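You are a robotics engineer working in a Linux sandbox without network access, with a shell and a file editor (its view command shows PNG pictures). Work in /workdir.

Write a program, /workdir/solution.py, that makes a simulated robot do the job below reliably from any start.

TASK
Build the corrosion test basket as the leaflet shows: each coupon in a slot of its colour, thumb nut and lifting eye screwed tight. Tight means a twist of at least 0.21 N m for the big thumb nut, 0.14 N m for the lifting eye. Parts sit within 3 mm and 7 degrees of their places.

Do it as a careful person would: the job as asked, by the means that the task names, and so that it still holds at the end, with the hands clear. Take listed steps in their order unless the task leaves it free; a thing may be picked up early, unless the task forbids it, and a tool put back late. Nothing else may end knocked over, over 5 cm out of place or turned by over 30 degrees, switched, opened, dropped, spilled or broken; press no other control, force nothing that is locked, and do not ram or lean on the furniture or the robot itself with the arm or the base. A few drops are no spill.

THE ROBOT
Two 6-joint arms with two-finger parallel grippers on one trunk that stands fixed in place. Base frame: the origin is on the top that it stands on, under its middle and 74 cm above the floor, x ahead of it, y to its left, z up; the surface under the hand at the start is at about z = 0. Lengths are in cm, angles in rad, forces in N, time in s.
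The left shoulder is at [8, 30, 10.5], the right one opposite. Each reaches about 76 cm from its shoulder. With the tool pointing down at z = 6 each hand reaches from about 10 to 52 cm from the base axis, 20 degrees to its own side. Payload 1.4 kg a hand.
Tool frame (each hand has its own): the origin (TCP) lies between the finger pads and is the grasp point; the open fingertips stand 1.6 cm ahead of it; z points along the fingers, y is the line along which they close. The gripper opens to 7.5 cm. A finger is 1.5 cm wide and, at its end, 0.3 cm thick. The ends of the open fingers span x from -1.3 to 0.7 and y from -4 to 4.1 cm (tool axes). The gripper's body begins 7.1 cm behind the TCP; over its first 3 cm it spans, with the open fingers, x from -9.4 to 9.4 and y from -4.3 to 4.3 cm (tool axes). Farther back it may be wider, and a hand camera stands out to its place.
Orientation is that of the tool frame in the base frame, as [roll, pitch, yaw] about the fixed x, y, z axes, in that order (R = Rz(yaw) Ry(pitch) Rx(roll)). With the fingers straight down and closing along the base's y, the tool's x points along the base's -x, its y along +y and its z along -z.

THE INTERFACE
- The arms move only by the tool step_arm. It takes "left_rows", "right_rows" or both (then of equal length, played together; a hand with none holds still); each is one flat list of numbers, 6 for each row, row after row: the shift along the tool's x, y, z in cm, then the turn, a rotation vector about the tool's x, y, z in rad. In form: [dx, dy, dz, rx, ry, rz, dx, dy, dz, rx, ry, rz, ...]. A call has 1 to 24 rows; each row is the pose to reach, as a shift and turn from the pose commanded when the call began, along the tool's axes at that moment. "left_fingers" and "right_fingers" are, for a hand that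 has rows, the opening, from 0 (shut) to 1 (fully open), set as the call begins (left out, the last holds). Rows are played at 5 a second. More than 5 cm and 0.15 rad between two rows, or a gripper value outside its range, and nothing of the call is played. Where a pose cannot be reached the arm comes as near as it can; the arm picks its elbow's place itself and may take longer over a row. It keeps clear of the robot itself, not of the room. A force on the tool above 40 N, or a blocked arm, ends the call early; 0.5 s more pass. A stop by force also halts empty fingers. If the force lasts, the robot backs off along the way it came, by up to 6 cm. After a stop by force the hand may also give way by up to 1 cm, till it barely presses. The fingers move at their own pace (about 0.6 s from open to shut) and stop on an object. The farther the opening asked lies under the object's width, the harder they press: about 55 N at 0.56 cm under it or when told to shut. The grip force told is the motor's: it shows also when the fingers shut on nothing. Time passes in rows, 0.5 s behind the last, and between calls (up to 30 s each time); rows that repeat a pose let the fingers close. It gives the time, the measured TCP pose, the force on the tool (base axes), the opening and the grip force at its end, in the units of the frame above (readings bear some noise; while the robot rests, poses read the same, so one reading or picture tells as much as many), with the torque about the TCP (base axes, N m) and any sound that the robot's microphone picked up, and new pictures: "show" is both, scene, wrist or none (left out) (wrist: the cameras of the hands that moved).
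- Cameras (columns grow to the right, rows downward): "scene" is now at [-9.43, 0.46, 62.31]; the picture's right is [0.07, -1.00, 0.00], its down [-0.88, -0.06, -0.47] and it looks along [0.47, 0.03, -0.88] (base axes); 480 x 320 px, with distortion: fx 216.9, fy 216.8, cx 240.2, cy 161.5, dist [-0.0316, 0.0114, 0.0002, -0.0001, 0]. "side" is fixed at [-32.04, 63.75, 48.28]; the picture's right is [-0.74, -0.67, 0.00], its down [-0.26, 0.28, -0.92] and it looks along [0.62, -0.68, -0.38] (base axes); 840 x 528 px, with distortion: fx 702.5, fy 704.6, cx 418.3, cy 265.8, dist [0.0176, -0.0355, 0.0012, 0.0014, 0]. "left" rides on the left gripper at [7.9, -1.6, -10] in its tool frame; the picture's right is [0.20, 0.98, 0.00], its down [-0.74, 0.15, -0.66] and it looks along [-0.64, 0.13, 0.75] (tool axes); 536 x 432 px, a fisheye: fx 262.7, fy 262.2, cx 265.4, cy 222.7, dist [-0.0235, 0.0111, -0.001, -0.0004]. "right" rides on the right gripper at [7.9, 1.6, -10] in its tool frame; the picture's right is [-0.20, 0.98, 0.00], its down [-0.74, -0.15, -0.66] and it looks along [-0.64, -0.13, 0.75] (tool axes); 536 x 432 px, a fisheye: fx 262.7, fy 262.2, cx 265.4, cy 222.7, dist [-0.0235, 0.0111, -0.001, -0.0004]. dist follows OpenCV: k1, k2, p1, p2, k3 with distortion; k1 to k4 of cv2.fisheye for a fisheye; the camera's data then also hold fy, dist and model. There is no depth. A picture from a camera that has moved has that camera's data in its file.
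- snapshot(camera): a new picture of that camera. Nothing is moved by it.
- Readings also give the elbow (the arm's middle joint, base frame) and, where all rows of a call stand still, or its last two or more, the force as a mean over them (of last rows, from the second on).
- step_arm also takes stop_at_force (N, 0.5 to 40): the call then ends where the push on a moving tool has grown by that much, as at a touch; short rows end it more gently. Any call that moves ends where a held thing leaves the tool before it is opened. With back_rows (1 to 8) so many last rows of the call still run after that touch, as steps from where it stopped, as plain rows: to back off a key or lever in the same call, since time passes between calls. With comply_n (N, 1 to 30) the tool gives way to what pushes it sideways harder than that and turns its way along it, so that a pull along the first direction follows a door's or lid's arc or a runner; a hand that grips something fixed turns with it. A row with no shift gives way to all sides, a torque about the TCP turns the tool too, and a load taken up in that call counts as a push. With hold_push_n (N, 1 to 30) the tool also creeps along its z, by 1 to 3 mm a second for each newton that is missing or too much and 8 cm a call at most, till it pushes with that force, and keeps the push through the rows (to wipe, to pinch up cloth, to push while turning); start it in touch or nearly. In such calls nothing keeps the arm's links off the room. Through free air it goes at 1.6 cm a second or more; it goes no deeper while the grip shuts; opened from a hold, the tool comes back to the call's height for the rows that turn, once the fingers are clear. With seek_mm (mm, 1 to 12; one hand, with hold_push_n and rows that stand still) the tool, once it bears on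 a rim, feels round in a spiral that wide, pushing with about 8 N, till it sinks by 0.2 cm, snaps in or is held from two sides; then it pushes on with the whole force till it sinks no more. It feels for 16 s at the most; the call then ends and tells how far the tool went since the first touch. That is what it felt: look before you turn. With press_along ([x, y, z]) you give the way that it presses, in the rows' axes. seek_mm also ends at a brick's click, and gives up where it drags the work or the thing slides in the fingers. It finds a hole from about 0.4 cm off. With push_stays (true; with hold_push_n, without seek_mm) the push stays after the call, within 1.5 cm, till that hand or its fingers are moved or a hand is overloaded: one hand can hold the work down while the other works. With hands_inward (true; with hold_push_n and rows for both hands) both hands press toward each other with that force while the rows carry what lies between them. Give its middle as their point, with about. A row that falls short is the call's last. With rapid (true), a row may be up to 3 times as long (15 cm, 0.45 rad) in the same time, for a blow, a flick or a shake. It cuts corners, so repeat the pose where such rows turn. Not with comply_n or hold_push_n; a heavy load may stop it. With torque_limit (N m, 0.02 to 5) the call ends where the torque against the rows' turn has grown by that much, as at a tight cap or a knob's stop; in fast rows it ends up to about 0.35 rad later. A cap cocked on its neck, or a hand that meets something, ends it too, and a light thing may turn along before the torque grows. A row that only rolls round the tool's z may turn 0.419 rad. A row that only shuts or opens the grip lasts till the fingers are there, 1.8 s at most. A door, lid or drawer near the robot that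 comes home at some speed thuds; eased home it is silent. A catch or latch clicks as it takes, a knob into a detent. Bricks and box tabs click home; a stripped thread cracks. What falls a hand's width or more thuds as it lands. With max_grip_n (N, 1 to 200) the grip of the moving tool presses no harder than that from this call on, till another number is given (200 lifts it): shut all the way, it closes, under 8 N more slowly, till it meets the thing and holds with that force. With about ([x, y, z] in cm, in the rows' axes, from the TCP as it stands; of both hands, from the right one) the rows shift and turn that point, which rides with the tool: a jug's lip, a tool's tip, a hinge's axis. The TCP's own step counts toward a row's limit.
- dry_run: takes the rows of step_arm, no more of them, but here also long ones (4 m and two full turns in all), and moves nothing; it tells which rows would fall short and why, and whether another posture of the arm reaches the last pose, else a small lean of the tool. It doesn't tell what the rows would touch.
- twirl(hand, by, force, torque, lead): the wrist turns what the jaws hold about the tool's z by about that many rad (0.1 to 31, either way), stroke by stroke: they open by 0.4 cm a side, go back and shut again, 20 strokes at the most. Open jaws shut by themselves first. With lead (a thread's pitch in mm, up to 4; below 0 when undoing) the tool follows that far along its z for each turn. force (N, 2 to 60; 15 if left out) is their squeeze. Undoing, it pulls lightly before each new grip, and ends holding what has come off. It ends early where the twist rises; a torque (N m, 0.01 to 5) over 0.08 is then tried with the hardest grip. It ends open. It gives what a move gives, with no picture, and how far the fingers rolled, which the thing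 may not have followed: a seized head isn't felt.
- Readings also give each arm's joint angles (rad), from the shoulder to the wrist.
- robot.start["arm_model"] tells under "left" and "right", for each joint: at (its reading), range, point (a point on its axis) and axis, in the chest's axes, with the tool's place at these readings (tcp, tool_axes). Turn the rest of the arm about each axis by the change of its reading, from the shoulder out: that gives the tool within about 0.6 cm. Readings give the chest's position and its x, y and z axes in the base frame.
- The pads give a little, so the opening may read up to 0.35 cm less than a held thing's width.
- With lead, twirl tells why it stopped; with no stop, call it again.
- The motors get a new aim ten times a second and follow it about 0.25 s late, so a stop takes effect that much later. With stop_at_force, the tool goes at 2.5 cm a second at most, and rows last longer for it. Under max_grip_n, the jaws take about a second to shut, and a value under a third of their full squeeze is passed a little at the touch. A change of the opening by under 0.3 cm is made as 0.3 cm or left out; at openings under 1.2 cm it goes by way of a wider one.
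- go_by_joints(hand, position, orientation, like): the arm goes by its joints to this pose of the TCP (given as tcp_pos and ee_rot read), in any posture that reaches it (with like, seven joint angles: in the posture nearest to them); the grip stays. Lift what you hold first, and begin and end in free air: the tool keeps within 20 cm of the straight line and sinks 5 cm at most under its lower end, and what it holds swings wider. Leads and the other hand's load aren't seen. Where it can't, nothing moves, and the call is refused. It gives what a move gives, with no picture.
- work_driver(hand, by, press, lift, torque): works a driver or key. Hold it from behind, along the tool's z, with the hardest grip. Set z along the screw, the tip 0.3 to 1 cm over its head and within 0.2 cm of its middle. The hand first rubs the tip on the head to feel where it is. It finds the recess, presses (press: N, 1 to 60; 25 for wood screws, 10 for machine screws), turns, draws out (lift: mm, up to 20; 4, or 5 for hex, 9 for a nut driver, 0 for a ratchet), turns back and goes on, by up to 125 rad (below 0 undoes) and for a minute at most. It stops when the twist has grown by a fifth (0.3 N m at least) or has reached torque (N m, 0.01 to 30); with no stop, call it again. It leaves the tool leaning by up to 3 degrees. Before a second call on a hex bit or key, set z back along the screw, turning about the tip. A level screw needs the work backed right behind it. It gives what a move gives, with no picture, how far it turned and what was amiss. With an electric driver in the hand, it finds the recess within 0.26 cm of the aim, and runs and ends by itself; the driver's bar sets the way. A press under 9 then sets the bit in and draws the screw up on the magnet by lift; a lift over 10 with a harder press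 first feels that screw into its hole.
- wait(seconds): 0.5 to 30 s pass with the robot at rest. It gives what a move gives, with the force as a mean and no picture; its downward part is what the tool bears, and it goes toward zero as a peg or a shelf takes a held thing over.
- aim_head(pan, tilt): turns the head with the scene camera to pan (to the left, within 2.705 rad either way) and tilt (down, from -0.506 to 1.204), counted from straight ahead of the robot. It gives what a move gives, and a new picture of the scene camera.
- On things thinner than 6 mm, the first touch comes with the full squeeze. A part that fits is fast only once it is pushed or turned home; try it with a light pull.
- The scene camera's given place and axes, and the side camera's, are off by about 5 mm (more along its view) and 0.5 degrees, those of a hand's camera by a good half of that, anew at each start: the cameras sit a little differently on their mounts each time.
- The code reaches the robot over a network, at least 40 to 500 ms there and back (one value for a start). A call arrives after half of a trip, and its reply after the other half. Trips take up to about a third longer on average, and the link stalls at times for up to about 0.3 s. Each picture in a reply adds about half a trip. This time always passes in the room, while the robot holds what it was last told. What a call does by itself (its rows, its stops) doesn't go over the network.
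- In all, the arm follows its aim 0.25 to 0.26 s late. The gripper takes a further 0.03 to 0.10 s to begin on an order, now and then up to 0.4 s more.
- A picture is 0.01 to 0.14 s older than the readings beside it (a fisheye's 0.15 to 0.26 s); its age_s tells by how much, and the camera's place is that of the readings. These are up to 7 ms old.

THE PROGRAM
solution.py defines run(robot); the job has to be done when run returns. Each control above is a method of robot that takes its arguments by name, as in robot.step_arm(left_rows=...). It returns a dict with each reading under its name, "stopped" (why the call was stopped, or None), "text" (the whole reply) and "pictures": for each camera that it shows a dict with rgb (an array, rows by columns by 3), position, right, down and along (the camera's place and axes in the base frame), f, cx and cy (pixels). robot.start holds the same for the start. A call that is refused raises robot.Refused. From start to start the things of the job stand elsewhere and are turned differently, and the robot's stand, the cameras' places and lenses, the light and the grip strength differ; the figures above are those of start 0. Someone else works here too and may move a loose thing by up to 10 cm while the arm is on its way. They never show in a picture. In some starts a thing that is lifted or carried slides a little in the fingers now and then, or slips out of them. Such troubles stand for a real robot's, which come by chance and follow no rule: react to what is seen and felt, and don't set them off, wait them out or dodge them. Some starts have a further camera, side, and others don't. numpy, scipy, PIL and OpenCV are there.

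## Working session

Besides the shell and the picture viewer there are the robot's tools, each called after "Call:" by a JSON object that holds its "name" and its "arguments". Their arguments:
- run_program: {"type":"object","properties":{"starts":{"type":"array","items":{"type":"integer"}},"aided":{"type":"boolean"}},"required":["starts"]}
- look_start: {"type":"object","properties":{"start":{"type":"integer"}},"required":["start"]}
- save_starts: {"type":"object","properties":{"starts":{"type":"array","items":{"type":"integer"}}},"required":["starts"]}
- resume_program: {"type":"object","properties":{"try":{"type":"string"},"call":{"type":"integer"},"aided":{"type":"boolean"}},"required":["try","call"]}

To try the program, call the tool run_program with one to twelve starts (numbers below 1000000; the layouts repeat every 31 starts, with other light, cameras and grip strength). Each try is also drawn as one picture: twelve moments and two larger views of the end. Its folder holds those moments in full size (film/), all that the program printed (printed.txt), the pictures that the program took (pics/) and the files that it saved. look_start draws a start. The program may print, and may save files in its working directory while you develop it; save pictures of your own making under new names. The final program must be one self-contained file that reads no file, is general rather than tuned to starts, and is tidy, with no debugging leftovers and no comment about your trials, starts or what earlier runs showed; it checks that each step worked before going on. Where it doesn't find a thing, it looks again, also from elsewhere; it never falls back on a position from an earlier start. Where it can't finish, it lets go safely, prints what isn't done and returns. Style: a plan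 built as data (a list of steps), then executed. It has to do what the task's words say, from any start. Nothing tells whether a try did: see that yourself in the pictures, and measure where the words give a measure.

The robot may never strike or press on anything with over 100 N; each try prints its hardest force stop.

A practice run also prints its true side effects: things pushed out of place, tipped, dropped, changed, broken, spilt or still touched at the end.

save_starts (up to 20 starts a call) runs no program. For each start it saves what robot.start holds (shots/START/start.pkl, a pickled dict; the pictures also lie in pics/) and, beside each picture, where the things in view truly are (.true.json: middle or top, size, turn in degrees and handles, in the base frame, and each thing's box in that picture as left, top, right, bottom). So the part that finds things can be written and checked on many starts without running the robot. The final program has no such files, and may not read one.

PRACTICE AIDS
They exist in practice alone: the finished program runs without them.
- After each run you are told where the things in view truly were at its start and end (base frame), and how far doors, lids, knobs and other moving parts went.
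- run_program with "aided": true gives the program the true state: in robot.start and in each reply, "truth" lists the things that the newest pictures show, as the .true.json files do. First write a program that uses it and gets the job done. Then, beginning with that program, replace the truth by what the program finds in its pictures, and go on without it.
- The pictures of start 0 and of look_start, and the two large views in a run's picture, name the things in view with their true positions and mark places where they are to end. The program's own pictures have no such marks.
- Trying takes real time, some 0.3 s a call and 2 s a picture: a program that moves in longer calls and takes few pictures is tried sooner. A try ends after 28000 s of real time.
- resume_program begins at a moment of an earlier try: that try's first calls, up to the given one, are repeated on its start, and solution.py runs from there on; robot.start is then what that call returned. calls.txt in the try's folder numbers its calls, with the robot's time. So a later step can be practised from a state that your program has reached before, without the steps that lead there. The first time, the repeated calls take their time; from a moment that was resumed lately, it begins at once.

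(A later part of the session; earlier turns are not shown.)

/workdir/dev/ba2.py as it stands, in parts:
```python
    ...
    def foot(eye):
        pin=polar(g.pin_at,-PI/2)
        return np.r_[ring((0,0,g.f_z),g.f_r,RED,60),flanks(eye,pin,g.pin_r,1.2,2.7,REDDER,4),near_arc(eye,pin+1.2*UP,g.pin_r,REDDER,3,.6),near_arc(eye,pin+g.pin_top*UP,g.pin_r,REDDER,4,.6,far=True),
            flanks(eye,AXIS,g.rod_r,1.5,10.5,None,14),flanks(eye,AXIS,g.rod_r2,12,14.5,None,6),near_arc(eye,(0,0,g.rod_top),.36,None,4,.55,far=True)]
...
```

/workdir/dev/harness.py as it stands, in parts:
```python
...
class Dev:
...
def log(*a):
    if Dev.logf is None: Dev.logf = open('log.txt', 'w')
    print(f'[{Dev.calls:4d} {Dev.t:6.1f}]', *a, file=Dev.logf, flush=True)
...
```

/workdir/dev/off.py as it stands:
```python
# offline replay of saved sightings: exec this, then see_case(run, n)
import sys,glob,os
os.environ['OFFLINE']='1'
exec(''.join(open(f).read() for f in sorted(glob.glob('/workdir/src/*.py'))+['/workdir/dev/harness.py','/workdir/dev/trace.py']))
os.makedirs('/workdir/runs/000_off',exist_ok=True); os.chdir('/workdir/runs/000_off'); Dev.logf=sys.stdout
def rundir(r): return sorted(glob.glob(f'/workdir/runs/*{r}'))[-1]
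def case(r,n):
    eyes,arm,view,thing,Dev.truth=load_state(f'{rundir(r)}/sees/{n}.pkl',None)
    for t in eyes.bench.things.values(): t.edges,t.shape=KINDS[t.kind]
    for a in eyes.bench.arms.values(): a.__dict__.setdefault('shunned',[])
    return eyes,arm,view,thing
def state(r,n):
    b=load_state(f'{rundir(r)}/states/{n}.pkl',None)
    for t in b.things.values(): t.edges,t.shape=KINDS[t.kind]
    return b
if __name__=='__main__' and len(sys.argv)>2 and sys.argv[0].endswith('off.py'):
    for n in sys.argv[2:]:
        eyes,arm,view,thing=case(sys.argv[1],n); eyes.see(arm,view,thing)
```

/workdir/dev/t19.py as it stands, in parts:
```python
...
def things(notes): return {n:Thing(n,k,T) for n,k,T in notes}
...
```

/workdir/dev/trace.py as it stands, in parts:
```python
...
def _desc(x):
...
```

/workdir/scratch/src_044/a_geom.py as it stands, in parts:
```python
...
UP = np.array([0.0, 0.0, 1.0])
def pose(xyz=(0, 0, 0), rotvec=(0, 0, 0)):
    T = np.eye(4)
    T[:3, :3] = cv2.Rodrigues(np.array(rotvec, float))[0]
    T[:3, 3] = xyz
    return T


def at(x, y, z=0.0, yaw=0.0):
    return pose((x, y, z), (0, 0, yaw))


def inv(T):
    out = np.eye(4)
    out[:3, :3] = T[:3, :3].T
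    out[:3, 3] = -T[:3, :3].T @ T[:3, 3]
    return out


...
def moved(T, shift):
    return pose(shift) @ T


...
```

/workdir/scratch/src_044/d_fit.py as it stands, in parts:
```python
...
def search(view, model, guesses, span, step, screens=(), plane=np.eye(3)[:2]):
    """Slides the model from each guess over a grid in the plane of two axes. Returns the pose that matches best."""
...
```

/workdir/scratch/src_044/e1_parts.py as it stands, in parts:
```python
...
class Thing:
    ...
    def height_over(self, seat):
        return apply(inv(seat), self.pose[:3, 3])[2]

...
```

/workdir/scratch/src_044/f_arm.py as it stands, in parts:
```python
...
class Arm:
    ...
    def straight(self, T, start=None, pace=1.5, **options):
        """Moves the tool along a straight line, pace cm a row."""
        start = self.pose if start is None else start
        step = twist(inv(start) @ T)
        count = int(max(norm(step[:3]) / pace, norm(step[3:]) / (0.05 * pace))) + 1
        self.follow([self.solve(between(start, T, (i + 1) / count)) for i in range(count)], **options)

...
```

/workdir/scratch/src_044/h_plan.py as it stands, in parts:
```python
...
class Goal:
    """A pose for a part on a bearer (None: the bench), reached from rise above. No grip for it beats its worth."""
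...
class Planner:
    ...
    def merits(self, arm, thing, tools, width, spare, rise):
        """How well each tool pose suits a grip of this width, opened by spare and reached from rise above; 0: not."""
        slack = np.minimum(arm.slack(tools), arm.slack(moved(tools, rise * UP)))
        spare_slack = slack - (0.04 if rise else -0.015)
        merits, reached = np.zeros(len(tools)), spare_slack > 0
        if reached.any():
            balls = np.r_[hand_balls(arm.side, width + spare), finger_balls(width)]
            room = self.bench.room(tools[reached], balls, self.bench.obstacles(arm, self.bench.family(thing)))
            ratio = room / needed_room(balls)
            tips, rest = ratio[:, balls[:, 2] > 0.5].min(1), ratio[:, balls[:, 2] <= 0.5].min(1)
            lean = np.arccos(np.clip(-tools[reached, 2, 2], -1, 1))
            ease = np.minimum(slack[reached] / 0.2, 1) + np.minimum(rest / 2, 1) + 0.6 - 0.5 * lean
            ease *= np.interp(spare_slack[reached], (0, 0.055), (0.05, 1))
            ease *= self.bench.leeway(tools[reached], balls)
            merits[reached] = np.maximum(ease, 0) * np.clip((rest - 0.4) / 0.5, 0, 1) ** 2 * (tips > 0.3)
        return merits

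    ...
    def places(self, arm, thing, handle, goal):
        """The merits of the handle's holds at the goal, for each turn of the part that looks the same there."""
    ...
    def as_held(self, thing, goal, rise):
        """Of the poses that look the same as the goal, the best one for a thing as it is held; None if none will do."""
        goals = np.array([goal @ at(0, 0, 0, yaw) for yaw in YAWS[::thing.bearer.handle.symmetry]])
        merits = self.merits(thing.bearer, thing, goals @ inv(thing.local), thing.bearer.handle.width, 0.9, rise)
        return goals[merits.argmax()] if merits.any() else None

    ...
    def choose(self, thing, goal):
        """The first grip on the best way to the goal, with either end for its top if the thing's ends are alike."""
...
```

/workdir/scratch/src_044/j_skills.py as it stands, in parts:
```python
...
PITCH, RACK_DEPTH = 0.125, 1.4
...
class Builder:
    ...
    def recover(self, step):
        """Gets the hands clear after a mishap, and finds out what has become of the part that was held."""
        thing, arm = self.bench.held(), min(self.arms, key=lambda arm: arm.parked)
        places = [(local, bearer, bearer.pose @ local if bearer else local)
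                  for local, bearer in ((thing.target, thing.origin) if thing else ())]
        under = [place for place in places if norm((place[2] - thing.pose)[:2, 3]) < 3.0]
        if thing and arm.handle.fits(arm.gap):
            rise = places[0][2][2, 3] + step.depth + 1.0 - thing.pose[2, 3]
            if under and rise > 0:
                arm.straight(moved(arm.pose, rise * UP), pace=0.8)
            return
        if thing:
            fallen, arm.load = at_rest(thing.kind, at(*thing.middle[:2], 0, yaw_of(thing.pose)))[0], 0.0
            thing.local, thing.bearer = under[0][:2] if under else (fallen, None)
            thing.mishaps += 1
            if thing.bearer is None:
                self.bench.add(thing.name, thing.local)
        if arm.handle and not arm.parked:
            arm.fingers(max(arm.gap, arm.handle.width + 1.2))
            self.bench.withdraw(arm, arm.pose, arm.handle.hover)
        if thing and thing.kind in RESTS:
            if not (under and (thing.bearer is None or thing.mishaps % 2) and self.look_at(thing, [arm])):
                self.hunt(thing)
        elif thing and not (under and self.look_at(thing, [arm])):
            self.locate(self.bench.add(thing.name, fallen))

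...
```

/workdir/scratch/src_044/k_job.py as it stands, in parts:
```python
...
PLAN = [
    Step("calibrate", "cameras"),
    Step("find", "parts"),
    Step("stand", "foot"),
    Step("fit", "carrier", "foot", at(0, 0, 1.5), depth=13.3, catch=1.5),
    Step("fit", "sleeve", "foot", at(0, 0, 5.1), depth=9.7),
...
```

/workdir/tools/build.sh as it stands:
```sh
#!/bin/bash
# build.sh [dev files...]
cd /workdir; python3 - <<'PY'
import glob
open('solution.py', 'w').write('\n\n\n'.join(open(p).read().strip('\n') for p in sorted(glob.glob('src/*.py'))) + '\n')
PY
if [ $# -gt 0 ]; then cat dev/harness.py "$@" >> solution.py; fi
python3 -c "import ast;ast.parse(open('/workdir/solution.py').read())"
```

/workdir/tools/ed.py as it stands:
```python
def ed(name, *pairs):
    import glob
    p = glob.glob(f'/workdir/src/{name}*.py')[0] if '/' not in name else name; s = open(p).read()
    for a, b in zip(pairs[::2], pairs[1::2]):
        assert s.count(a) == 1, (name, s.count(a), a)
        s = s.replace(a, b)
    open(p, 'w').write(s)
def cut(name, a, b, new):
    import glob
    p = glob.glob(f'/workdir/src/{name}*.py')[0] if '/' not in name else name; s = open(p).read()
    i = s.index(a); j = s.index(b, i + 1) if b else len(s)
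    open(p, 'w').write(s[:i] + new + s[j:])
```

View /workdir/scratch/a.png

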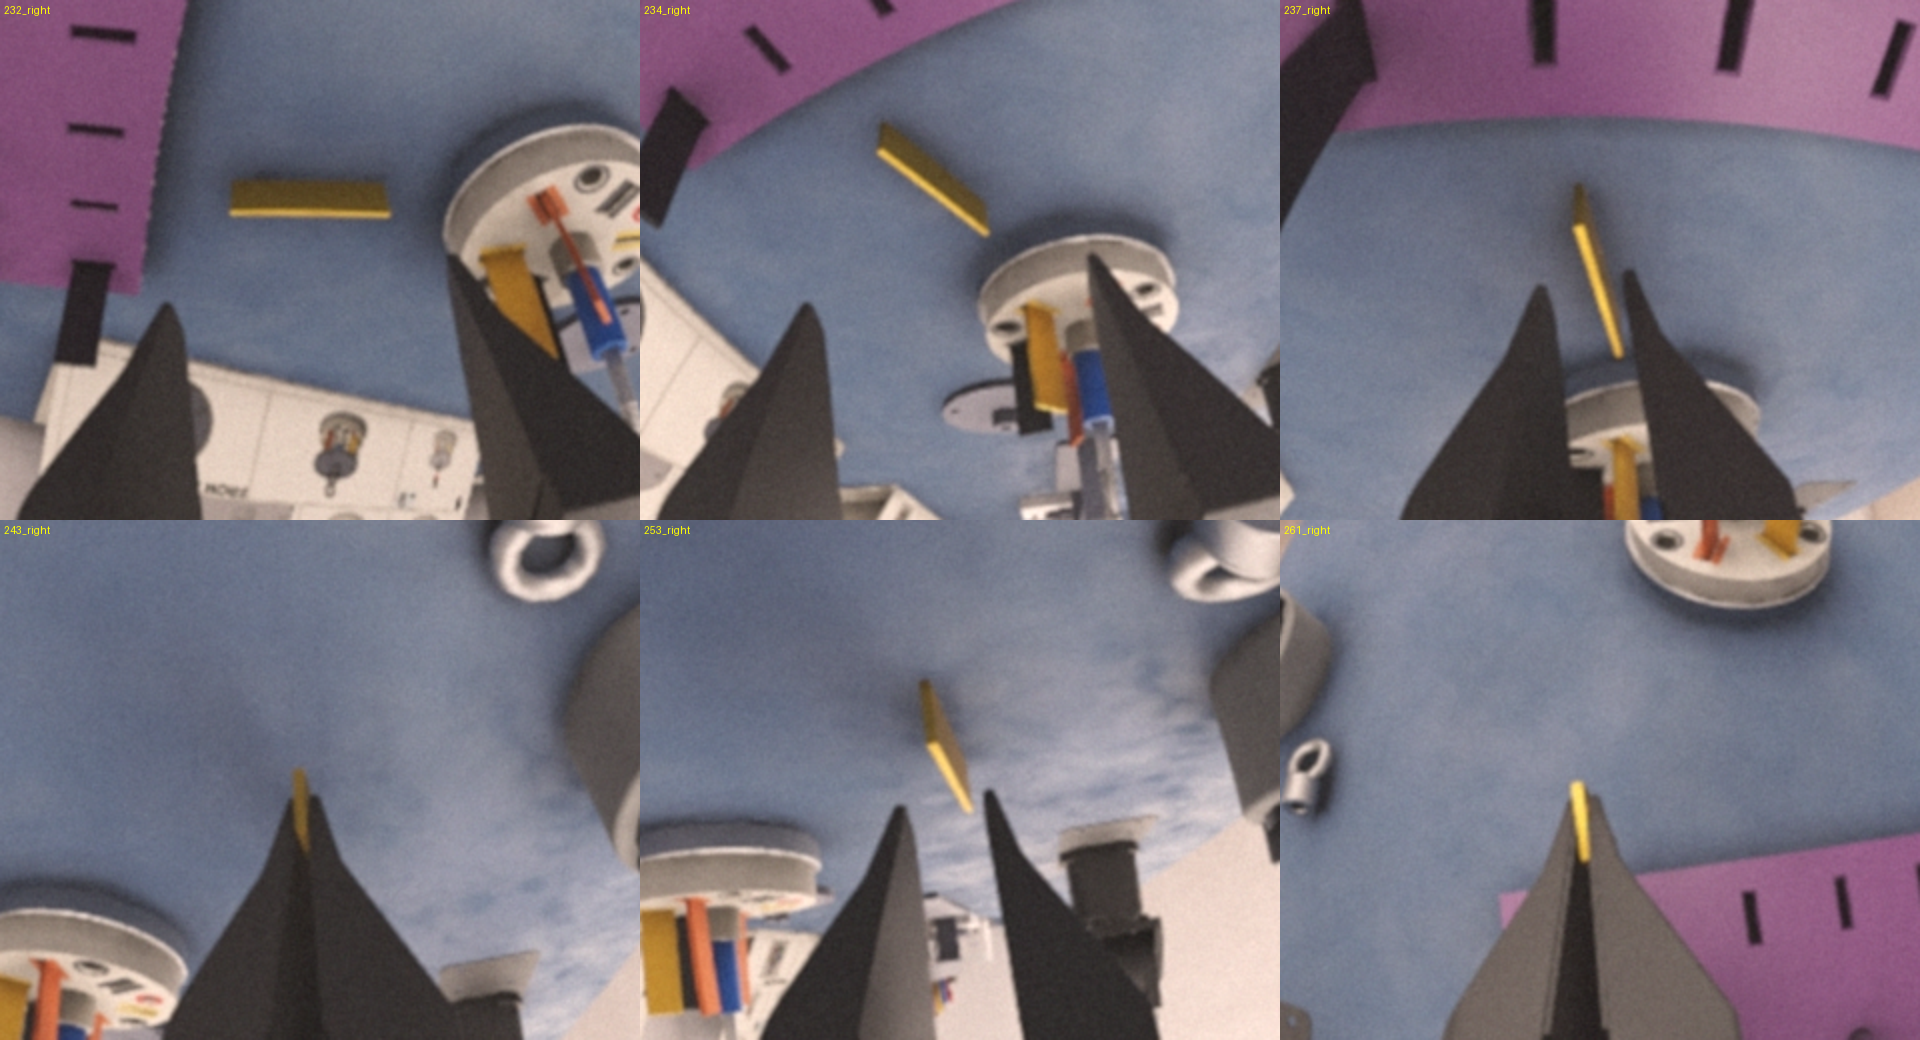

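```bash
cd /workdir; cat > dev/t20.py <<'E'
exec(open('/workdir/dev/off.py').read().split("if __name__")[0])
import re
Dev.logf=open('/dev/null','w')
for run in ['042_start184','042_start185','043_start191','043_start196','044_start206','044_start207','046_start215']:
    lines=open(rundir(run)+'/log.txt',errors='ignore').read().split('\n')
    n=[int(re.search(r'STATE (\d+)',l).group(1)) for l in lines if 'STATE' in l and 'fit washer' in l][0]
    b=state(run,n); w=b.things['washer']; foot=b.things['foot']; step=PLAN[15]
    for a in b.arms: a.__dict__.setdefault('shunned',[])
    g=b.planner.choose(w,Goal(foot.pose@step.seat,foot,step.depth+.8))
    out=[]
    for dz in (0,.2,.4,.55):
        for dx in (-.2,0,.2):
            arm=g.arm; arm.handle=g.handle; old=w.local,w.bearer
            T=moved(w.pose@g.hold,(0,0,-dz))@at(dx,0,0)
            w.local,w.bearer=inv(T)@w.pose,arm
            out.append(int(b.planner.as_held(w,foot.pose@step.seat,step.depth+.8) is not None)); w.local,w.bearer=old
    print(run,_desc(g),out)
E
python3 dev/t20.py
PYTHONPATH=tools python3 - <<'E'
from ed import *
ed('h_', '''        """How well each tool pose suits a grip of this width, opened by spare and reached from rise above; 0: not."""
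        slack = np.minimum(arm.slack(tools), arm.slack(moved(tools, rise * UP)))
''', '''        """How well each tool pose suits a grip of this width, opened by spare and reached from rise above; 0: not.

        Fingertips that already hold the thing may graze what lies under it."""
        slack = np.minimum(arm.slack(tools), arm.slack(moved(tools, rise * UP)))
''', '''            merits[reached] = np.maximum(ease, 0) * np.clip((rest - 0.4) / 0.5, 0, 1) ** 2 * (tips > 0.3)
''', '''            ease *= tips > (-1.0 if thing.held else 0.3)
            merits[reached] = np.maximum(ease, 0) * np.clip((rest - 0.4) / 0.5, 0, 1) ** 2
''')
ed('j_', '''            rise = places[0][2][2, 3] + step.depth + 1.0 - thing.pose[2, 3]
            if under and rise > 0:
                arm.straight(moved(arm.pose, rise * UP), pace=0.8)
            return
''', '''            for _, bearer, T in under[:1]:
                clear = T[2, 3] + (step.depth if bearer is self.things.get(step.on) else RACK_DEPTH) + 1.0
                arm.straight(moved(arm.pose, max(clear - thing.pose[2, 3], 0) * UP), pace=0.8)
            return
''')
E
python3 dev/t20.py
```

```text
042_start184 grip(2.3 left w2.5 lean 30/30 to foot) [1, 1, 1, 1, 1, 1, 0, 0, 1, 0, 0, 1]
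042_start185 grip(2.4 left w2.5 lean 20/20 to foot) [1, 1, 1, 1, 1, 1, 0, 1, 1, 0, 1, 0]
043_start191 grip(2.4 left w2.5 lean 20/20 to foot) [1, 1, 1, 1, 1, 1, 0, 1, 1, 0, 1, 0]
043_start196 grip(2.4 left w2.5 lean 20/20 to foot) [1, 1, 1, 1, 1, 1, 0, 1, 1, 0, 1, 0]
044_start206 grip(2.4 left w2.5 lean 20/20 to foot) [1, 1, 1, 1, 1, 1, 0, 1, 1, 0, 1, 0]
044_start207 grip(2.4 right w2.5 lean -20/20 to foot) [1, 1, 1, 1, 1, 1, 1, 0, 0, 1, 0, 0]
046_start215 grip(2.3 left w2.5 lean 30/30 to foot) [1, 1, 1, 1, 1, 1, 0, 0, 1, 0, 0, 1]
042_start184 grip(2.3 left w2.5 lean 30/30 to foot) [1, 1, 1, 1, 1, 1, 1, 1, 1, 1, 1, 1]
042_start185 grip(2.4 left w2.5 lean 20/20 to foot) [1, 1, 1, 1, 1, 1, 1, 1, 1, 1, 1, 1]
043_start191 grip(2.4 left w2.5 lean 20/20 to foot) [1, 1, 1, 1, 1, 1, 1, 1, 1, 1, 1, 1]
043_start196 grip(2.4 left w2.5 lean 20/20 to foot) [1, 1, 1, 1, 1, 1, 1, 1, 1, 1, 1, 1]
044_start206 grip(2.4 left w2.5 lean 20/20 to foot) [1, 1, 1, 1, 1, 1, 1, 1, 1, 1, 1, 1]
044_start207 grip(2.4 right w2.5 lean -20/20 to foot) [1, 1, 1, 1, 1, 1, 1, 1, 1, 1, 1, 1]
046_start215 grip(2.3 left w2.5 lean 30/30 to foot) [1, 1, 1, 1, 1, 1, 1, 1, 1, 1, 1, 1]
```

```bash
cd /workdir; PYTHONPATH=tools python3 - <<'E'
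from ed import *
ed('j_', '''            for _, bearer, T in under[:1]:
                clear = T[2, 3] + (step.depth if bearer is self.things.get(step.on) else RACK_DEPTH) + 1.0
                arm.straight(moved(arm.pose, max(clear - thing.pose[2, 3], 0) * UP), pace=0.8)
            return
''', '''            for _, bearer, T in under[:1]:
                rise = (step.depth if bearer is self.things.get(step.on) else RACK_DEPTH) + 1.0 - thing.height_over(T)
                if rise > 0:
                    arm.straight(moved(arm.pose, rise * UP), pace=0.8)
            return
''')
E
grep -n -A4 "def height_over" src/*.py
cat > dev/stats.py <<'E'
import glob,re,sys,collections
C=collections.defaultdict(collections.Counter); W=collections.defaultdict(list); N=0
for pat in sys.argv[1:]:
  for f in sorted(glob.glob(f'/workdir/runs/{pat}_start*/log.txt')):
    N+=1; step=None; cur=collections.Counter(); run=f.split('/')[-2]
    def flush():
        if step is None: return
        key=re.sub(r' \d$','',step)
        for k,v in cur.items():
            base={'pick':1}.get(k,0)
            if v>base: C[key][k]+=v-base
            if v-base>=(4 if k=='enterF' else 2): W[k].append(f'{run}:{step}:{v}')
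    for l in open(f,errors='ignore'):
        m=re.search(r'STATE \d+ (\d+ )?(.*)',l)
        if m: flush(); step=m.group(2); cur=collections.Counter(); continue
        for k,p in (('pick',r'\] \.*pick '),('seeF',r'=see False'),('enterF',r'=enter False'),('seek',r'\] \.*seek'),('hunt',r'\] \.*hunt'),('trouble','TROUBLE'),('noroute','=route None')):
            if re.search(p,l): cur[k]+=1
print(N,'runs')
for k,v in C.items(): print(k,dict(v))
for k,v in W.items(): print(k,v)
E
python3 dev/stats.py 041 042 043 044 046
```

```text
src/e1_parts.py:262:    def height_over(self, seat):
src/e1_parts.py-263-        return apply(inv(seat), self.pose[:3, 3])[2]
src/e1_parts.py-264-
src/e1_parts.py-265-    def reverse(self):
src/e1_parts.py-266-        """Takes its other end for its top."""
31 runs
fit sleeve {'noroute': 18, 'enterF': 63, 'pick': 6}
fit coupon {'seeF': 207, 'enterF': 40, 'noroute': 10, 'pick': 4, 'trouble': 2, 'hunt': 1}
fit guard rod {'seeF': 113, 'enterF': 4}
screw nut {'noroute': 18, 'seeF': 4}
fit eye {'enterF': 3, 'pick': 25, 'noroute': 6, 'seeF': 4, 'seek': 2, 'trouble': 1, 'hunt': 1}
screw eye {'seeF': 7}
fit carrier {'seeF': 8, 'seek': 2, 'noroute': 1, 'pick': 2, 'enterF': 17, 'trouble': 2}
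fit washer {'pick': 8, 'noroute': 3, 'enterF': 1, 'seeF': 2}
fit nut {'pick': 5, 'enterF': 18, 'noroute': 4, 'seeF': 3, 'seek': 2}
stand foot {'seeF': 1}
fit keeper {'pick': 2, 'trouble': 1, 'seeF': 3, 'seek': 1}
find parts {'seeF': 1}
noroute ['041_start175:fit sleeve:2', '042_start187:fit eye:3', '043_start195:fit sleeve:3', '043_start195:fit eye:3', '043_start198:fit sleeve:2', '043_start199:fit coupon 1:3', '043_start201:fit nut:3', '044_start206:fit sleeve:3', '046_start215:fit coupon 1:2']
seeF ['041_start175:fit coupon 1:5', '041_start175:fit coupon 2:3', '041_start175:fit coupon 3:3', '041_start175:fit coupon 4:3', '041_start175:fit coupon 5:3', '041_start175:fit coupon 6:4', '041_start175:fit guard rod 1:4', '041_start175:fit guard rod 2:3', '041_start175:fit guard rod 3:3', '041_start175:screw eye:2', '041_start181:fit coupon 1:3', '041_start181:fit coupon 2:3', '041_start181:fit coupon 3:3', '041_start181:fit coupon 4:3', '041_start181:fit coupon 5:3', '041_start181:fit coupon 6:3', '041_start181:fit guard rod 1:4', '041_start181:fit guard rod 2:4', '041_start181:fit guard rod 3:4', '041_start182:fit coupon 1:3', '041_start182:fit coupon 2:3', '041_start182:fit coupon 3:3', '041_start182:fit coupon 4:4', '041_start182:fit coupon 5:4', '041_start182:fit coupon 6:3', '041_start182:fit guard rod 1:3', '041_start182:fit guard rod 2:4', '041_start182:fit guard rod 3:6', '041_start183:fit carrier:5', '041_start183:fit coupon 1:3', '041_start183:fit coupon 2:4', '041_start183:fit coupon 3:3', '041_start183:fit coupon 4:4', '041_start183:fit coupon 5:2', '041_start183:fit coupon 6:2', '041_start183:fit guard rod 1:3', '041_start183:fit guard rod 2:4', '041_start183:fit guard rod 3:3', '042_start184:fit coupon 1:3', '042_start184:fit coupon 2:3', '042_start184:fit coupon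 3:4', '042_start184:fit coupon 4:3', '042_start184:fit coupon 5:3', '042_start184:fit coupon 6:4', '042_start184:fit guard rod 1:6', '042_start184:fit guard rod 2:3', '042_start184:fit guard rod 3:3', '042_start184:screw nut:2', '042_start185:fit coupon 1:3', '042_start185:fit coupon 2:3', '042_start185:fit coupon 3:3', '042_start185:fit coupon 4:3', '042_start185:fit coupon 5:3', '042_start185:fit coupon 6:4', '042_start185:fit guard rod 1:3', '042_start185:fit guard rod 2:3', '042_start185:fit guard rod 3:4', '042_start186:fit carrier:3', '042_start186:fit coupon 1:4', '042_start186:fit coupon 2:3', '042_start186:fit coupon 3:3', '042_start186:fit coupon 4:3', '042_start186:fit coupon 5:4', '042_start186:fit coupon 6:3', '042_start186:fit guard rod 1:3', '042_start186:fit guard rod 2:2', '042_start186:fit guard rod 3:3', '042_start187:fit coupon 1:3', '042_start187:fit coupon 2:4', '042_start187:fit coupon 3:4', '042_start187:fit coupon 4:3', '042_start187:fit coupon 5:3', '042_start187:fit coupon 6:3', '042_start187:fit guard rod 1:3', '042_start187:fit guard rod 2:4', '042_start187:fit guard rod 3:4', '042_start188:fit coupon 1:3', '042_start188:fit coupon 2:3', '042_start188:fit coupon 3:3', '042_start188:fit coupon 4:3', '042_start188:fit coupon 5:3', '042_start188:fit coupon 6:3', '042_start188:fit guard rod 1:3', '042_start188:fit guard rod 2:2', '042_start188:fit guard rod 3:3', '042_start190:fit coupon 1:3', '042_start190:fit coupon 2:3', '042_start190:fit coupon 3:3', '042_start190:fit coupon 4:3', '042_start190:fit coupon 5:3', '042_start190:fit coupon 6:3', '042_start190:fit guard rod 1:3', '042_start190:fit guard rod 2:4', '042_start190:fit guard rod 3:4', '043_start191:fit guard rod 3:2', '043_start191:screw eye:2', '043_start192:fit eye:2', '043_start196:screw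 eye:2', '044_start206:screw nut:2', '044_start207:fit coupon 6:2', '044_start208:fit keeper:3', '044_start208:fit washer:2', '046_start215:fit nut:2']
enterF ['041_start182:fit sleeve:4', '041_start183:fit sleeve:5', '042_start184:fit sleeve:5', '042_start186:fit carrier:4', '042_start186:fit sleeve:5', '042_start187:fit coupon 4:7', '042_start188:fit sleeve:4', '042_start190:fit sleeve:5', '043_start192:fit coupon 5:7', '043_start196:fit sleeve:5', '043_start197:fit sleeve:5', '044_start199:fit sleeve:4', '044_start203:fit sleeve:5', '044_start204:fit sleeve:4', '044_start206:fit carrier:9', '044_start206:fit sleeve:4', '044_start208:fit nut:5']
pick ['042_start184:fit washer:4', '043_start192:fit eye:3', '043_start195:fit eye:3', '044_start199:fit eye:3', '044_start204:fit eye:3', '046_start215:fit coupon 5:4', '046_start215:fit eye:3']
seek ['043_start192:fit eye:2']
```

```bash
cd /workdir; awk '/STATE .* 3 fit carrier/,/STATE .* 4 fit/' runs/044_start206/log.txt | grep -a -v "  fit[0-9]" | cut -c1-200 | head -110
```

```text
[  46  129.5] STATE 46 3 fit carrier
[  46  129.5] fit <fit carrier>
[  46  129.5] .fetch <fit carrier>
[  46  129.5] ..review
[  47  129.5] ..pick carrier grip(1.8 left w2.4 lean -25/25 to foot)
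[  47  129.5] ...=route [[-0.51 -0.3   1.73  0.87  0.08  0.08],[-0.6  -0.2   2.41  1.27  0.28 -0.68]] left to [17.74 30.73  6.45] lean 25
[  50  138.7] ...=see True left carrier est [17.6  31.34  0.05] yaw 89.2 tilt 0.1 TRUE [18.2, 31.2, 1.8] z0 0.0 yaw 89.0 tilt 0
[  51  141.6] ...=settle None miss [-0.01  0.01 -0.04] rot [ 0.18 -0.03 -0.15] droop [0 0 0 0 0 0]
[  52  143.8] ...=fingers None tcp [17.74 30.86  3.7 ] lean 25 gap 2.28 F [-0.6  0.   0.4] lag [-3 -2  0  2  1  1]
[  53  146.1] ..=pick None tcp [17.88 30.83  6.72] lean 25 gap 2.28 F [-0.7 -0.9 -2.7] lag [-2 -1 -3 39 21  3]
[  53  146.1] .insert carrier 13.30 1.50
[  53  146.1] ..take_aim carrier 13.30 0
[  53  146.1] ...=route [[-0.58 -0.58  2.24  1.47  0.28 -0.69],[-1.28  0.09  1.56  1.35  0.4  -1.91]] left to [25.53  0.69 20.05] lean 25
[  56  153.0] ...=see True left carrier est [26.03  0.82 16.38] yaw -16.1 tilt 0.3 inhand [-1.08  0.02  3.55] TRUE [26.3, 0.7, 18.0] z0 16.2 yaw -16.0 tilt 0
[  56  153.0] ...=see True left foot est [19.52 12.41 -0.07] yaw -16.0 tilt 0.2 TRUE [19.8, 12.2, 7.4] z0 0.0 yaw -15.0 tilt 0
[  60  164.0] ...=settle None miss [ 0.01 -0.09 -0.07] rot [-0.14  0.11 -0.09] droop [-1  2 -2  8  1  2]
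[  61  166.7] ...=push_to 0.11 to 11.90 rel [ 0.02 -0.09 12.01 -0.47 -0.25 -0.27] F [ 0.3  0.6 -4.3]
[  61  166.7] ..=enter True carrier at -1.29
[  62  168.7] ..=push_to 0.16 to 9.80 rel [ 0.03 -0.02  9.96 -0.16 -0.23  0.11] F [ 0.1 -0.6 -3.1]
[  63  170.8] ..=push_to 0.18 to 7.30 rel [ 0.05  0.    7.48 -0.08 -0.13 -0.13] F [-0.6 -0.8 -3.2]
[  64  173.0] ..=push_to 0.10 to 4.80 rel [ 0.05 -0.01  4.9  -0.08 -0.13 -0.13] F [-0.2 -0.4 -4.4]
[  66  177.6] ...=settle None miss [ 0.04 -0.04  0.11] rot [-0.02  0.18 -0.14] droop [ 0  1  0  6 -1  0]
[  67  180.2] ...=push_to 0.83 to 0.50 rel [ 0.08  0.01  1.33  0.05 -0.4  -0.12] F [-4.4 -1.3  4.2]
[  67  180.2] ..=enter False carrier at -0.17
[  68  181.7] ...=settle None miss [ 0.04  0.01 -0.11] rot [-0.02 -0.06  0.14] droop [ 0  1  0  6 -1  0]
[  69  184.1] ...=push_to 0.83 to 0.50 rel [ 0.04  0.01  1.33 -0.05 -0.2  -0.33] F [-3.5  1.4  3.5]
[  69  184.1] ..=enter False carrier at -0.17
[  71  188.3] ...=settle None miss [ 0.01 -0.04 -0.08] rot [-0.34 -0.38 -0.83] droop [-5  3 -2 11  4 -3]
[  72  190.9] ...=push_to 0.83 to 0.50 rel [ 0.05 -0.01  1.33 -0.44 -0.5   0.44] F [-4.4  0.1  3.7]
[  72  190.9] ..=enter False carrier at -0.17
[  75  197.7] ...=settle None miss [-0.06 -0.01 -0.14] rot [ 0.01 -0.2   1.11] droop [-3  1 -7 14  8 24]
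[  76  200.0] ...=push_to 0.86 to 0.50 rel [-0.09 -0.01  1.36  0.28 -0.18 -0.56] F [-4.6  1.3  3. ]
[  76  200.0] ..=enter False carrier at -0.14
[  79  207.3] ...=settle None miss [-0.13  0.01  0.06] rot [-0.14 -0.21 -1.07] droop [-1  5 -4 10 14 -5]
[  80  209.9] ...=push_to 0.85 to 0.50 rel [-0.07  0.04  1.35 -0.37 -0.17  0.92] F [-5.9 -0.2  2.2]
[  80  209.9] ..=enter False carrier at -0.15
[  83  217.1] ...=settle None miss [-0.16  0.03 -0.19] rot [ 0.23 -0.37  1.39] droop [ 2  0 -6  8 22 21]
[  84  219.4] ...=push_to 0.84 to 0.50 rel [-0.17  0.02  1.34  0.2  -0.04 -0.55] F [-6.6 -0.2  4.1]
[  84  219.4] ..=enter False carrier at -0.16
[  87  226.7] ...=settle None miss [-0.22  0.19 -0.07] rot [ 0.16 -0.71 -1.14] droop [  2   4  -5  -2  36 -10]
[  88  229.2] ...=push_to 0.82 to 0.50 rel [-0.21  0.19  1.32 -0.09  0.2   0.92] F [-9.   1.5  5.8]
[  88  229.2] ..=enter False carrier at -0.18
[  91  236.6] ...=settle None miss [-0.08  0.08 -0.09] rot [ 0.34 -0.16  1.29] droop [ 4  2 -9 -7 38 21]
[  92  239.2] ...=push_to 0.88 to 0.50 rel [-0.07  0.11  1.38  0.36 -0.2  -0.67] F [-8.2  0.8  5. ]
[  92  239.2] ..=enter False carrier at -0.12
[  95  246.9] ...=settle None miss [ 0.03  0.3  -0.01] rot [ 0.41 -0.14 -0.9 ] droop [ -1   4 -10 -14  39 -13]
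[  96  249.5] ...=push_to 0.83 to 0.50 rel [-0.03  0.37  1.33  0.31 -0.55  0.89] F [-6.3  4.1  3.1]
[  96  249.5] ..=enter False carrier at -0.17
[  97  251.8] ..=push_to 1.71 to -0.45 rel [ 0.    0.51  1.26  2.25 -0.93 -2.03] F [-10.1   3.4  11.4]
[  97  251.8] TROUBLE the carrier does not go home
[  97  251.8] recover <fit carrier>
[  98  256.6] fit <fit carrier>
[  98  256.6] .fetch <fit carrier>
[  98  256.6] .insert carrier 13.30 1.50
[  98  256.6] ..take_aim carrier 13.30 0
[  98  256.6] ...=route [[-1.27  0.09  1.57  1.35  0.4  -1.91]] left to [25.72  0.79 20.01] lean 25
[ 100  259.4] ...=see True left carrier est [26.71  0.53 16.15] yaw -18.4 tilt 2.0 inhand [-1.69  0.11  4.36] TRUE [27.0, 0.4, 17.8] z0 15.7 yaw -18.0 tilt 2
[ 100  259.4] ...=see True left foot est [19.47 12.74  0.05] yaw -19.9 tilt 0.1 TRUE [19.7, 12.6, 7.4] z0 0.0 yaw -21.0 tilt 0
[ 104  270.9] ...=settle None miss [ 0.24 -0.13  0.19] rot [-0.23  0.87  0.1 ] droop [ 0  5 -5 -5  7 -2]
[ 105  273.8] ...=push_to 0.31 to 11.90 rel [ 0.14 -0.02 12.21 -0.37 -0.62 -0.21] F [ 0.7  0.9 -4.3]
[ 105  273.8] ..=enter True carrier at -1.09
[ 106  275.9] ..=push_to 0.20 to 9.80 rel [ 0.08 -0.04 10.    0.1  -0.14 -0.18] F [-0.4 -0.4 -2.7]
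[ 107  278.1] ..=push_to 0.19 to 7.30 rel [ 0.06 -0.01  7.49 -0.04 -0.2  -0.14] F [-0.2 -0.2 -3.2]
[ 108  280.2] ..=push_to 0.03 to 4.80 rel [ 0.04 -0.05  4.83 -0.03 -0.08 -0.11] F [-0.8  0.2 -3.8]
[ 109  282.1] ...=settle None miss [ 0.02 -0.05  0.06] rot [-0.01  0.07  0.13] droop [ 0  5 -5 -5  7 -2]
[ 110  284.7] ...=push_to 0.29 to 0.50 rel [ 0.01  0.01  0.79  0.2   0.   -0.27] F [-1.4 -0.3 -2.7]
[ 110  284.7] ..=enter True carrier at -0.71
[ 111  286.6] ..=push_to 0.70 to -0.45 rel [ 0.02  0.01  0.25  0.4  -0.23 -0.69] F [-3.5  1.   2.5]
[ 111  286.6] .let_go carrier
[ 113  289.5] ..=fingers None tcp [18.96 12.69  6.47] lean 27 gap 3.29 F [-0.4  0.2 -0.1] lag [ 5  7 -6 -5  8  0]
[ 115  291.6] ..=see True left foot est [19.37 12.77  0.12] yaw -20.4 tilt 0.3 TRUE [19.7, 12.6, 7.4] z0 0.0 yaw -21.0 tilt 0
[ 115  291.6] .=see True left carrier est [19.37 12.77  1.62] yaw -20.4 tilt 0.3 local [ 0.  -0.   1.5  0.   0.   0. ] TRUE [19.7, 12.6, 3.4] z0 1.6 yaw -21.0 tilt 0
[ 115  291.6] STATE 115 4 fit sleeve
```

```bash
cd /workdir; awk '/STATE .* 4 fit sleeve/,/STATE .* 5 fit/' runs/044_start203/log.txt | grep -a -v "  fit[0-9]" | cut -c1-200 | head -60
```

```text
[  69  179.7] STATE 69 4 fit sleeve
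[  69  179.7] fit <fit sleeve>
[  69  179.7] .fetch <fit sleeve>
[  69  179.7] ..review
[  70  179.7] ..pick sleeve grip(2.3 left w1.8 lean -30/30 to foot)
[  70  179.7] ...=route None left to [19.41 -8.33  6.74] lean 30
[  70  179.7] ...=route [[-0.66 -0.22  2.18  1.09 -0.44  1.83],[-0.66 -0.23  2.07  1.21 -0.44  1.83],[-0.66 -0.22  1.9   1.37 -0.44  1.82],[-0.66 -0.31  1.8   1.39 -0.44  1.82]] left to [19.41 -8.33  
[  74  194.7] ...=see True left sleeve est [18.89 -8.31  0.04] yaw -0.0 tilt 0.0 TRUE [20.3, -7.9, 2.0] z0 0.0 yaw 43.0 tilt 0
[  77  202.1] ...=settle None miss [ 0.09  0.01 -0.01] rot [ 0.11 -0.   -0.01] droop [ 0 -2  3 -7  0  1]
[  78  204.3] ...=fingers None tcp [18.43 -8.42  3.95] lean 30 gap 1.66 F [ 0.7 -1.6  1.8] lag [-1 -1  0 -6  0  2]
[  79  206.6] ..=pick None tcp [18.45 -8.53  6.59] lean 30 gap 1.66 F [ 0.5 -0.2 -0.4] lag [  0 -12   3   0  -1   0]
[  79  206.6] .insert sleeve 9.70 0.00
[  79  206.6] ..take_aim sleeve 9.70 0
[  79  206.6] ...=route [[-1.54  0.49  1.16  1.45  0.49 -1.3 ],[-0.67 -0.41  1.89  1.36 -0.52  1.85],[-0.68 -0.31  1.96  1.37 -0.52  1.85]] left to [15.68  6.71 20.31] lean 30
[  82  217.1] ...=see True left sleeve est [15.57  6.39 16.66] yaw -130.2 tilt 1.1 inhand [-1.59 -0.04  3.39] TRUE [16.5, 6.7, 18.4] z0 16.4 yaw -87.0 tilt 0
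[  82  217.1] ...=see True left foot est [18.01  6.26  0.09] yaw -159.8 tilt 0.5 TRUE [19.0, 6.7, 7.4] z0 0.0 yaw -159.0 tilt 0
[  84  221.0] ...=settle None miss [-0.   -0.06  0.08] rot [ 0.05 -0.02  0.15] droop [ 0 -2  3 -7  0  1]
[  85  223.7] ...=push_to 1.36 to 8.30 rel [ 0.04  0.05  9.66  1.64 -0.38  0.2 ] F [0.3 4.7 6.1]
[  85  223.7] ..=enter False sleeve at -0.04
[  86  225.3] ..=push_to -0.03 to 10.50 rel [-0.05  0.17 10.47 -0.14 -0.15  0.13] F [-0.5  0.8 -0.9]
[  86  225.3] ..take_aim sleeve 9.70 0
[  86  225.3] ...=route [[-0.69 -0.32  1.97  1.35 -0.52  1.87]] left to [15.51  6.52 20.21] lean 30
[  88  227.2] ...=see True left sleeve est [15.5   6.16 16.47] yaw -130.0 tilt 0.7 inhand [-1.58 -0.06  3.4 ] TRUE [16.5, 6.6, 18.2] z0 16.2 yaw -87.0 tilt 1
[  88  227.2] ...=see True left foot est [17.89  6.21  0.08] yaw -160.0 tilt 0.3 TRUE [19.0, 6.7, 7.4] z0 0.0 yaw -159.0 tilt 0
[  91  233.4] ...=settle None miss [-0.01 -0.04  0.04] rot [ 0.14 -0.09  0.03] droop [ 2 -1  3 -7 -1 -2]
[  92  236.1] ...=push_to 1.40 to 8.30 rel [ 0.05  0.06  9.7   1.46 -0.54  0.03] F [2.1 5.6 8.7]
[  92  236.1] ..=enter False sleeve at -0.00
[  93  237.7] ..=push_to 0.01 to 10.50 rel [-0.08  0.05 10.51 -0.17 -0.15  0.03] F [ 1.3 -0.2  1.3]
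[  94  239.1] ...=settle None miss [ 0.03 -0.04 -0.01] rot [-0.04 -0.1   0.03] droop [ 2 -1  3 -7 -1 -2]
[  95  241.7] ...=push_to 1.54 to 8.30 rel [ 0.39  0.38  9.84  2.2  -1.93 -0.05] F [-0.6  1.1  5. ]
[  95  241.7] ..=enter False sleeve at 0.14
[  96  243.3] ..=push_to 0.19 to 10.50 rel [ 0.02  0.08 10.69 -0.02 -0.21 -0.01] F [ 0.5 -0.1  0.5]
[  99  249.6] ...=settle None miss [-0.06  0.03 -0.02] rot [-0.08  0.04  0.02] droop [ 0 -1  4 -8 -3  0]
[ 100  252.2] ...=push_to 1.39 to 8.30 rel [ 0.05 -0.05  9.69  1.67 -0.18  0.08] F [0.  5.  9.1]
[ 100  252.2] ..=enter False sleeve at -0.01
[ 101  253.8] ..=push_to 0.10 to 10.50 rel [-0.02  0.11 10.6   0.13  0.06 -0.06] F [ 0.5 -0.4 -1. ]
[ 104  259.9] ...=settle None miss [0.01 0.02 0.06] rot [ 0.03 -0.07  0.23] droop [ 0 -6  8 -7 -3  1]
[ 105  262.7] ...=push_to 1.53 to 8.30 rel [ 0.34  0.08  9.83  2.25 -1.29 -0.11] F [0.2 2.3 5.6]
[ 105  262.7] ..=enter False sleeve at 0.13
[ 106  264.4] ..=push_to 0.06 to 10.50 rel [ 0.15 -0.12 10.56 -0.04 -0.1   0.05] F [-0.2 -0.5  0.5]
[ 108  268.1] ...=settle None miss [0.02 0.03 0.  ] rot [ 0.1  -0.07  0.13] droop [ 0 -5  7 -7 -3  2]
[ 109  270.9] ...=push_to -0.10 to 8.30 rel [ 0.07  0.01  8.2  -0.16 -0.15 -0.03] F [-0.3  0.8 -0.5]
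[ 109  270.9] ..=enter True sleeve at -1.50
[ 110  272.7] ..=push_to 0.05 to 6.20 rel [ 0.04  0.07  6.25 -0.06  0.    0.11] F [-0.4  0.1 -0.2]
[ 111  274.7] ..=push_to 0.05 to 3.70 rel [ 0.05 -0.02  3.75 -0.   -0.04  0.25] F [-0.4  0.1  0.1]
[ 112  276.6] ..=push_to 0.11 to 1.20 rel [ 0.05 -0.04  1.31 -0.04 -0.11  0.22] F [-0.6 -0.2 -0.3]
[ 113  278.7] ..=push_to 0.69 to -0.45 rel [ 0.13 -0.01  0.24  0.37 -0.83  0.35] F [1.6 0.4 4.9]
[ 113  278.7] .let_go sleeve
[ 115  281.3] ..=fingers None tcp [18.11  6.63  9.18] lean 31 gap 2.68 F [-0.2 -0.5  0.8] lag [ -2  -5   9 -10  -3   2]
[ 117  283.3] ..=see True left foot est [17.96  6.27  0.12] yaw -159.9 tilt 0.1 TRUE [19.0, 6.7, 7.4] z0 0.0 yaw -159.0 tilt 0
[ 117  283.3] .=see True left sleeve est [17.95  6.27  5.22] yaw -129.9 tilt 0.1 local [ 0.   0.   5.1  0.   0.  30. ] TRUE [19.0, 6.6, 7.2] z0 5.2 yaw -87.0 tilt 0
[ 117  283.3] STATE 117 5 fit coupon 1
```

```bash
cd /workdir; cp -r src scratch/src_047; tools/build.sh dev/trace.py dev/r1.py
```

```text
(no output)
```

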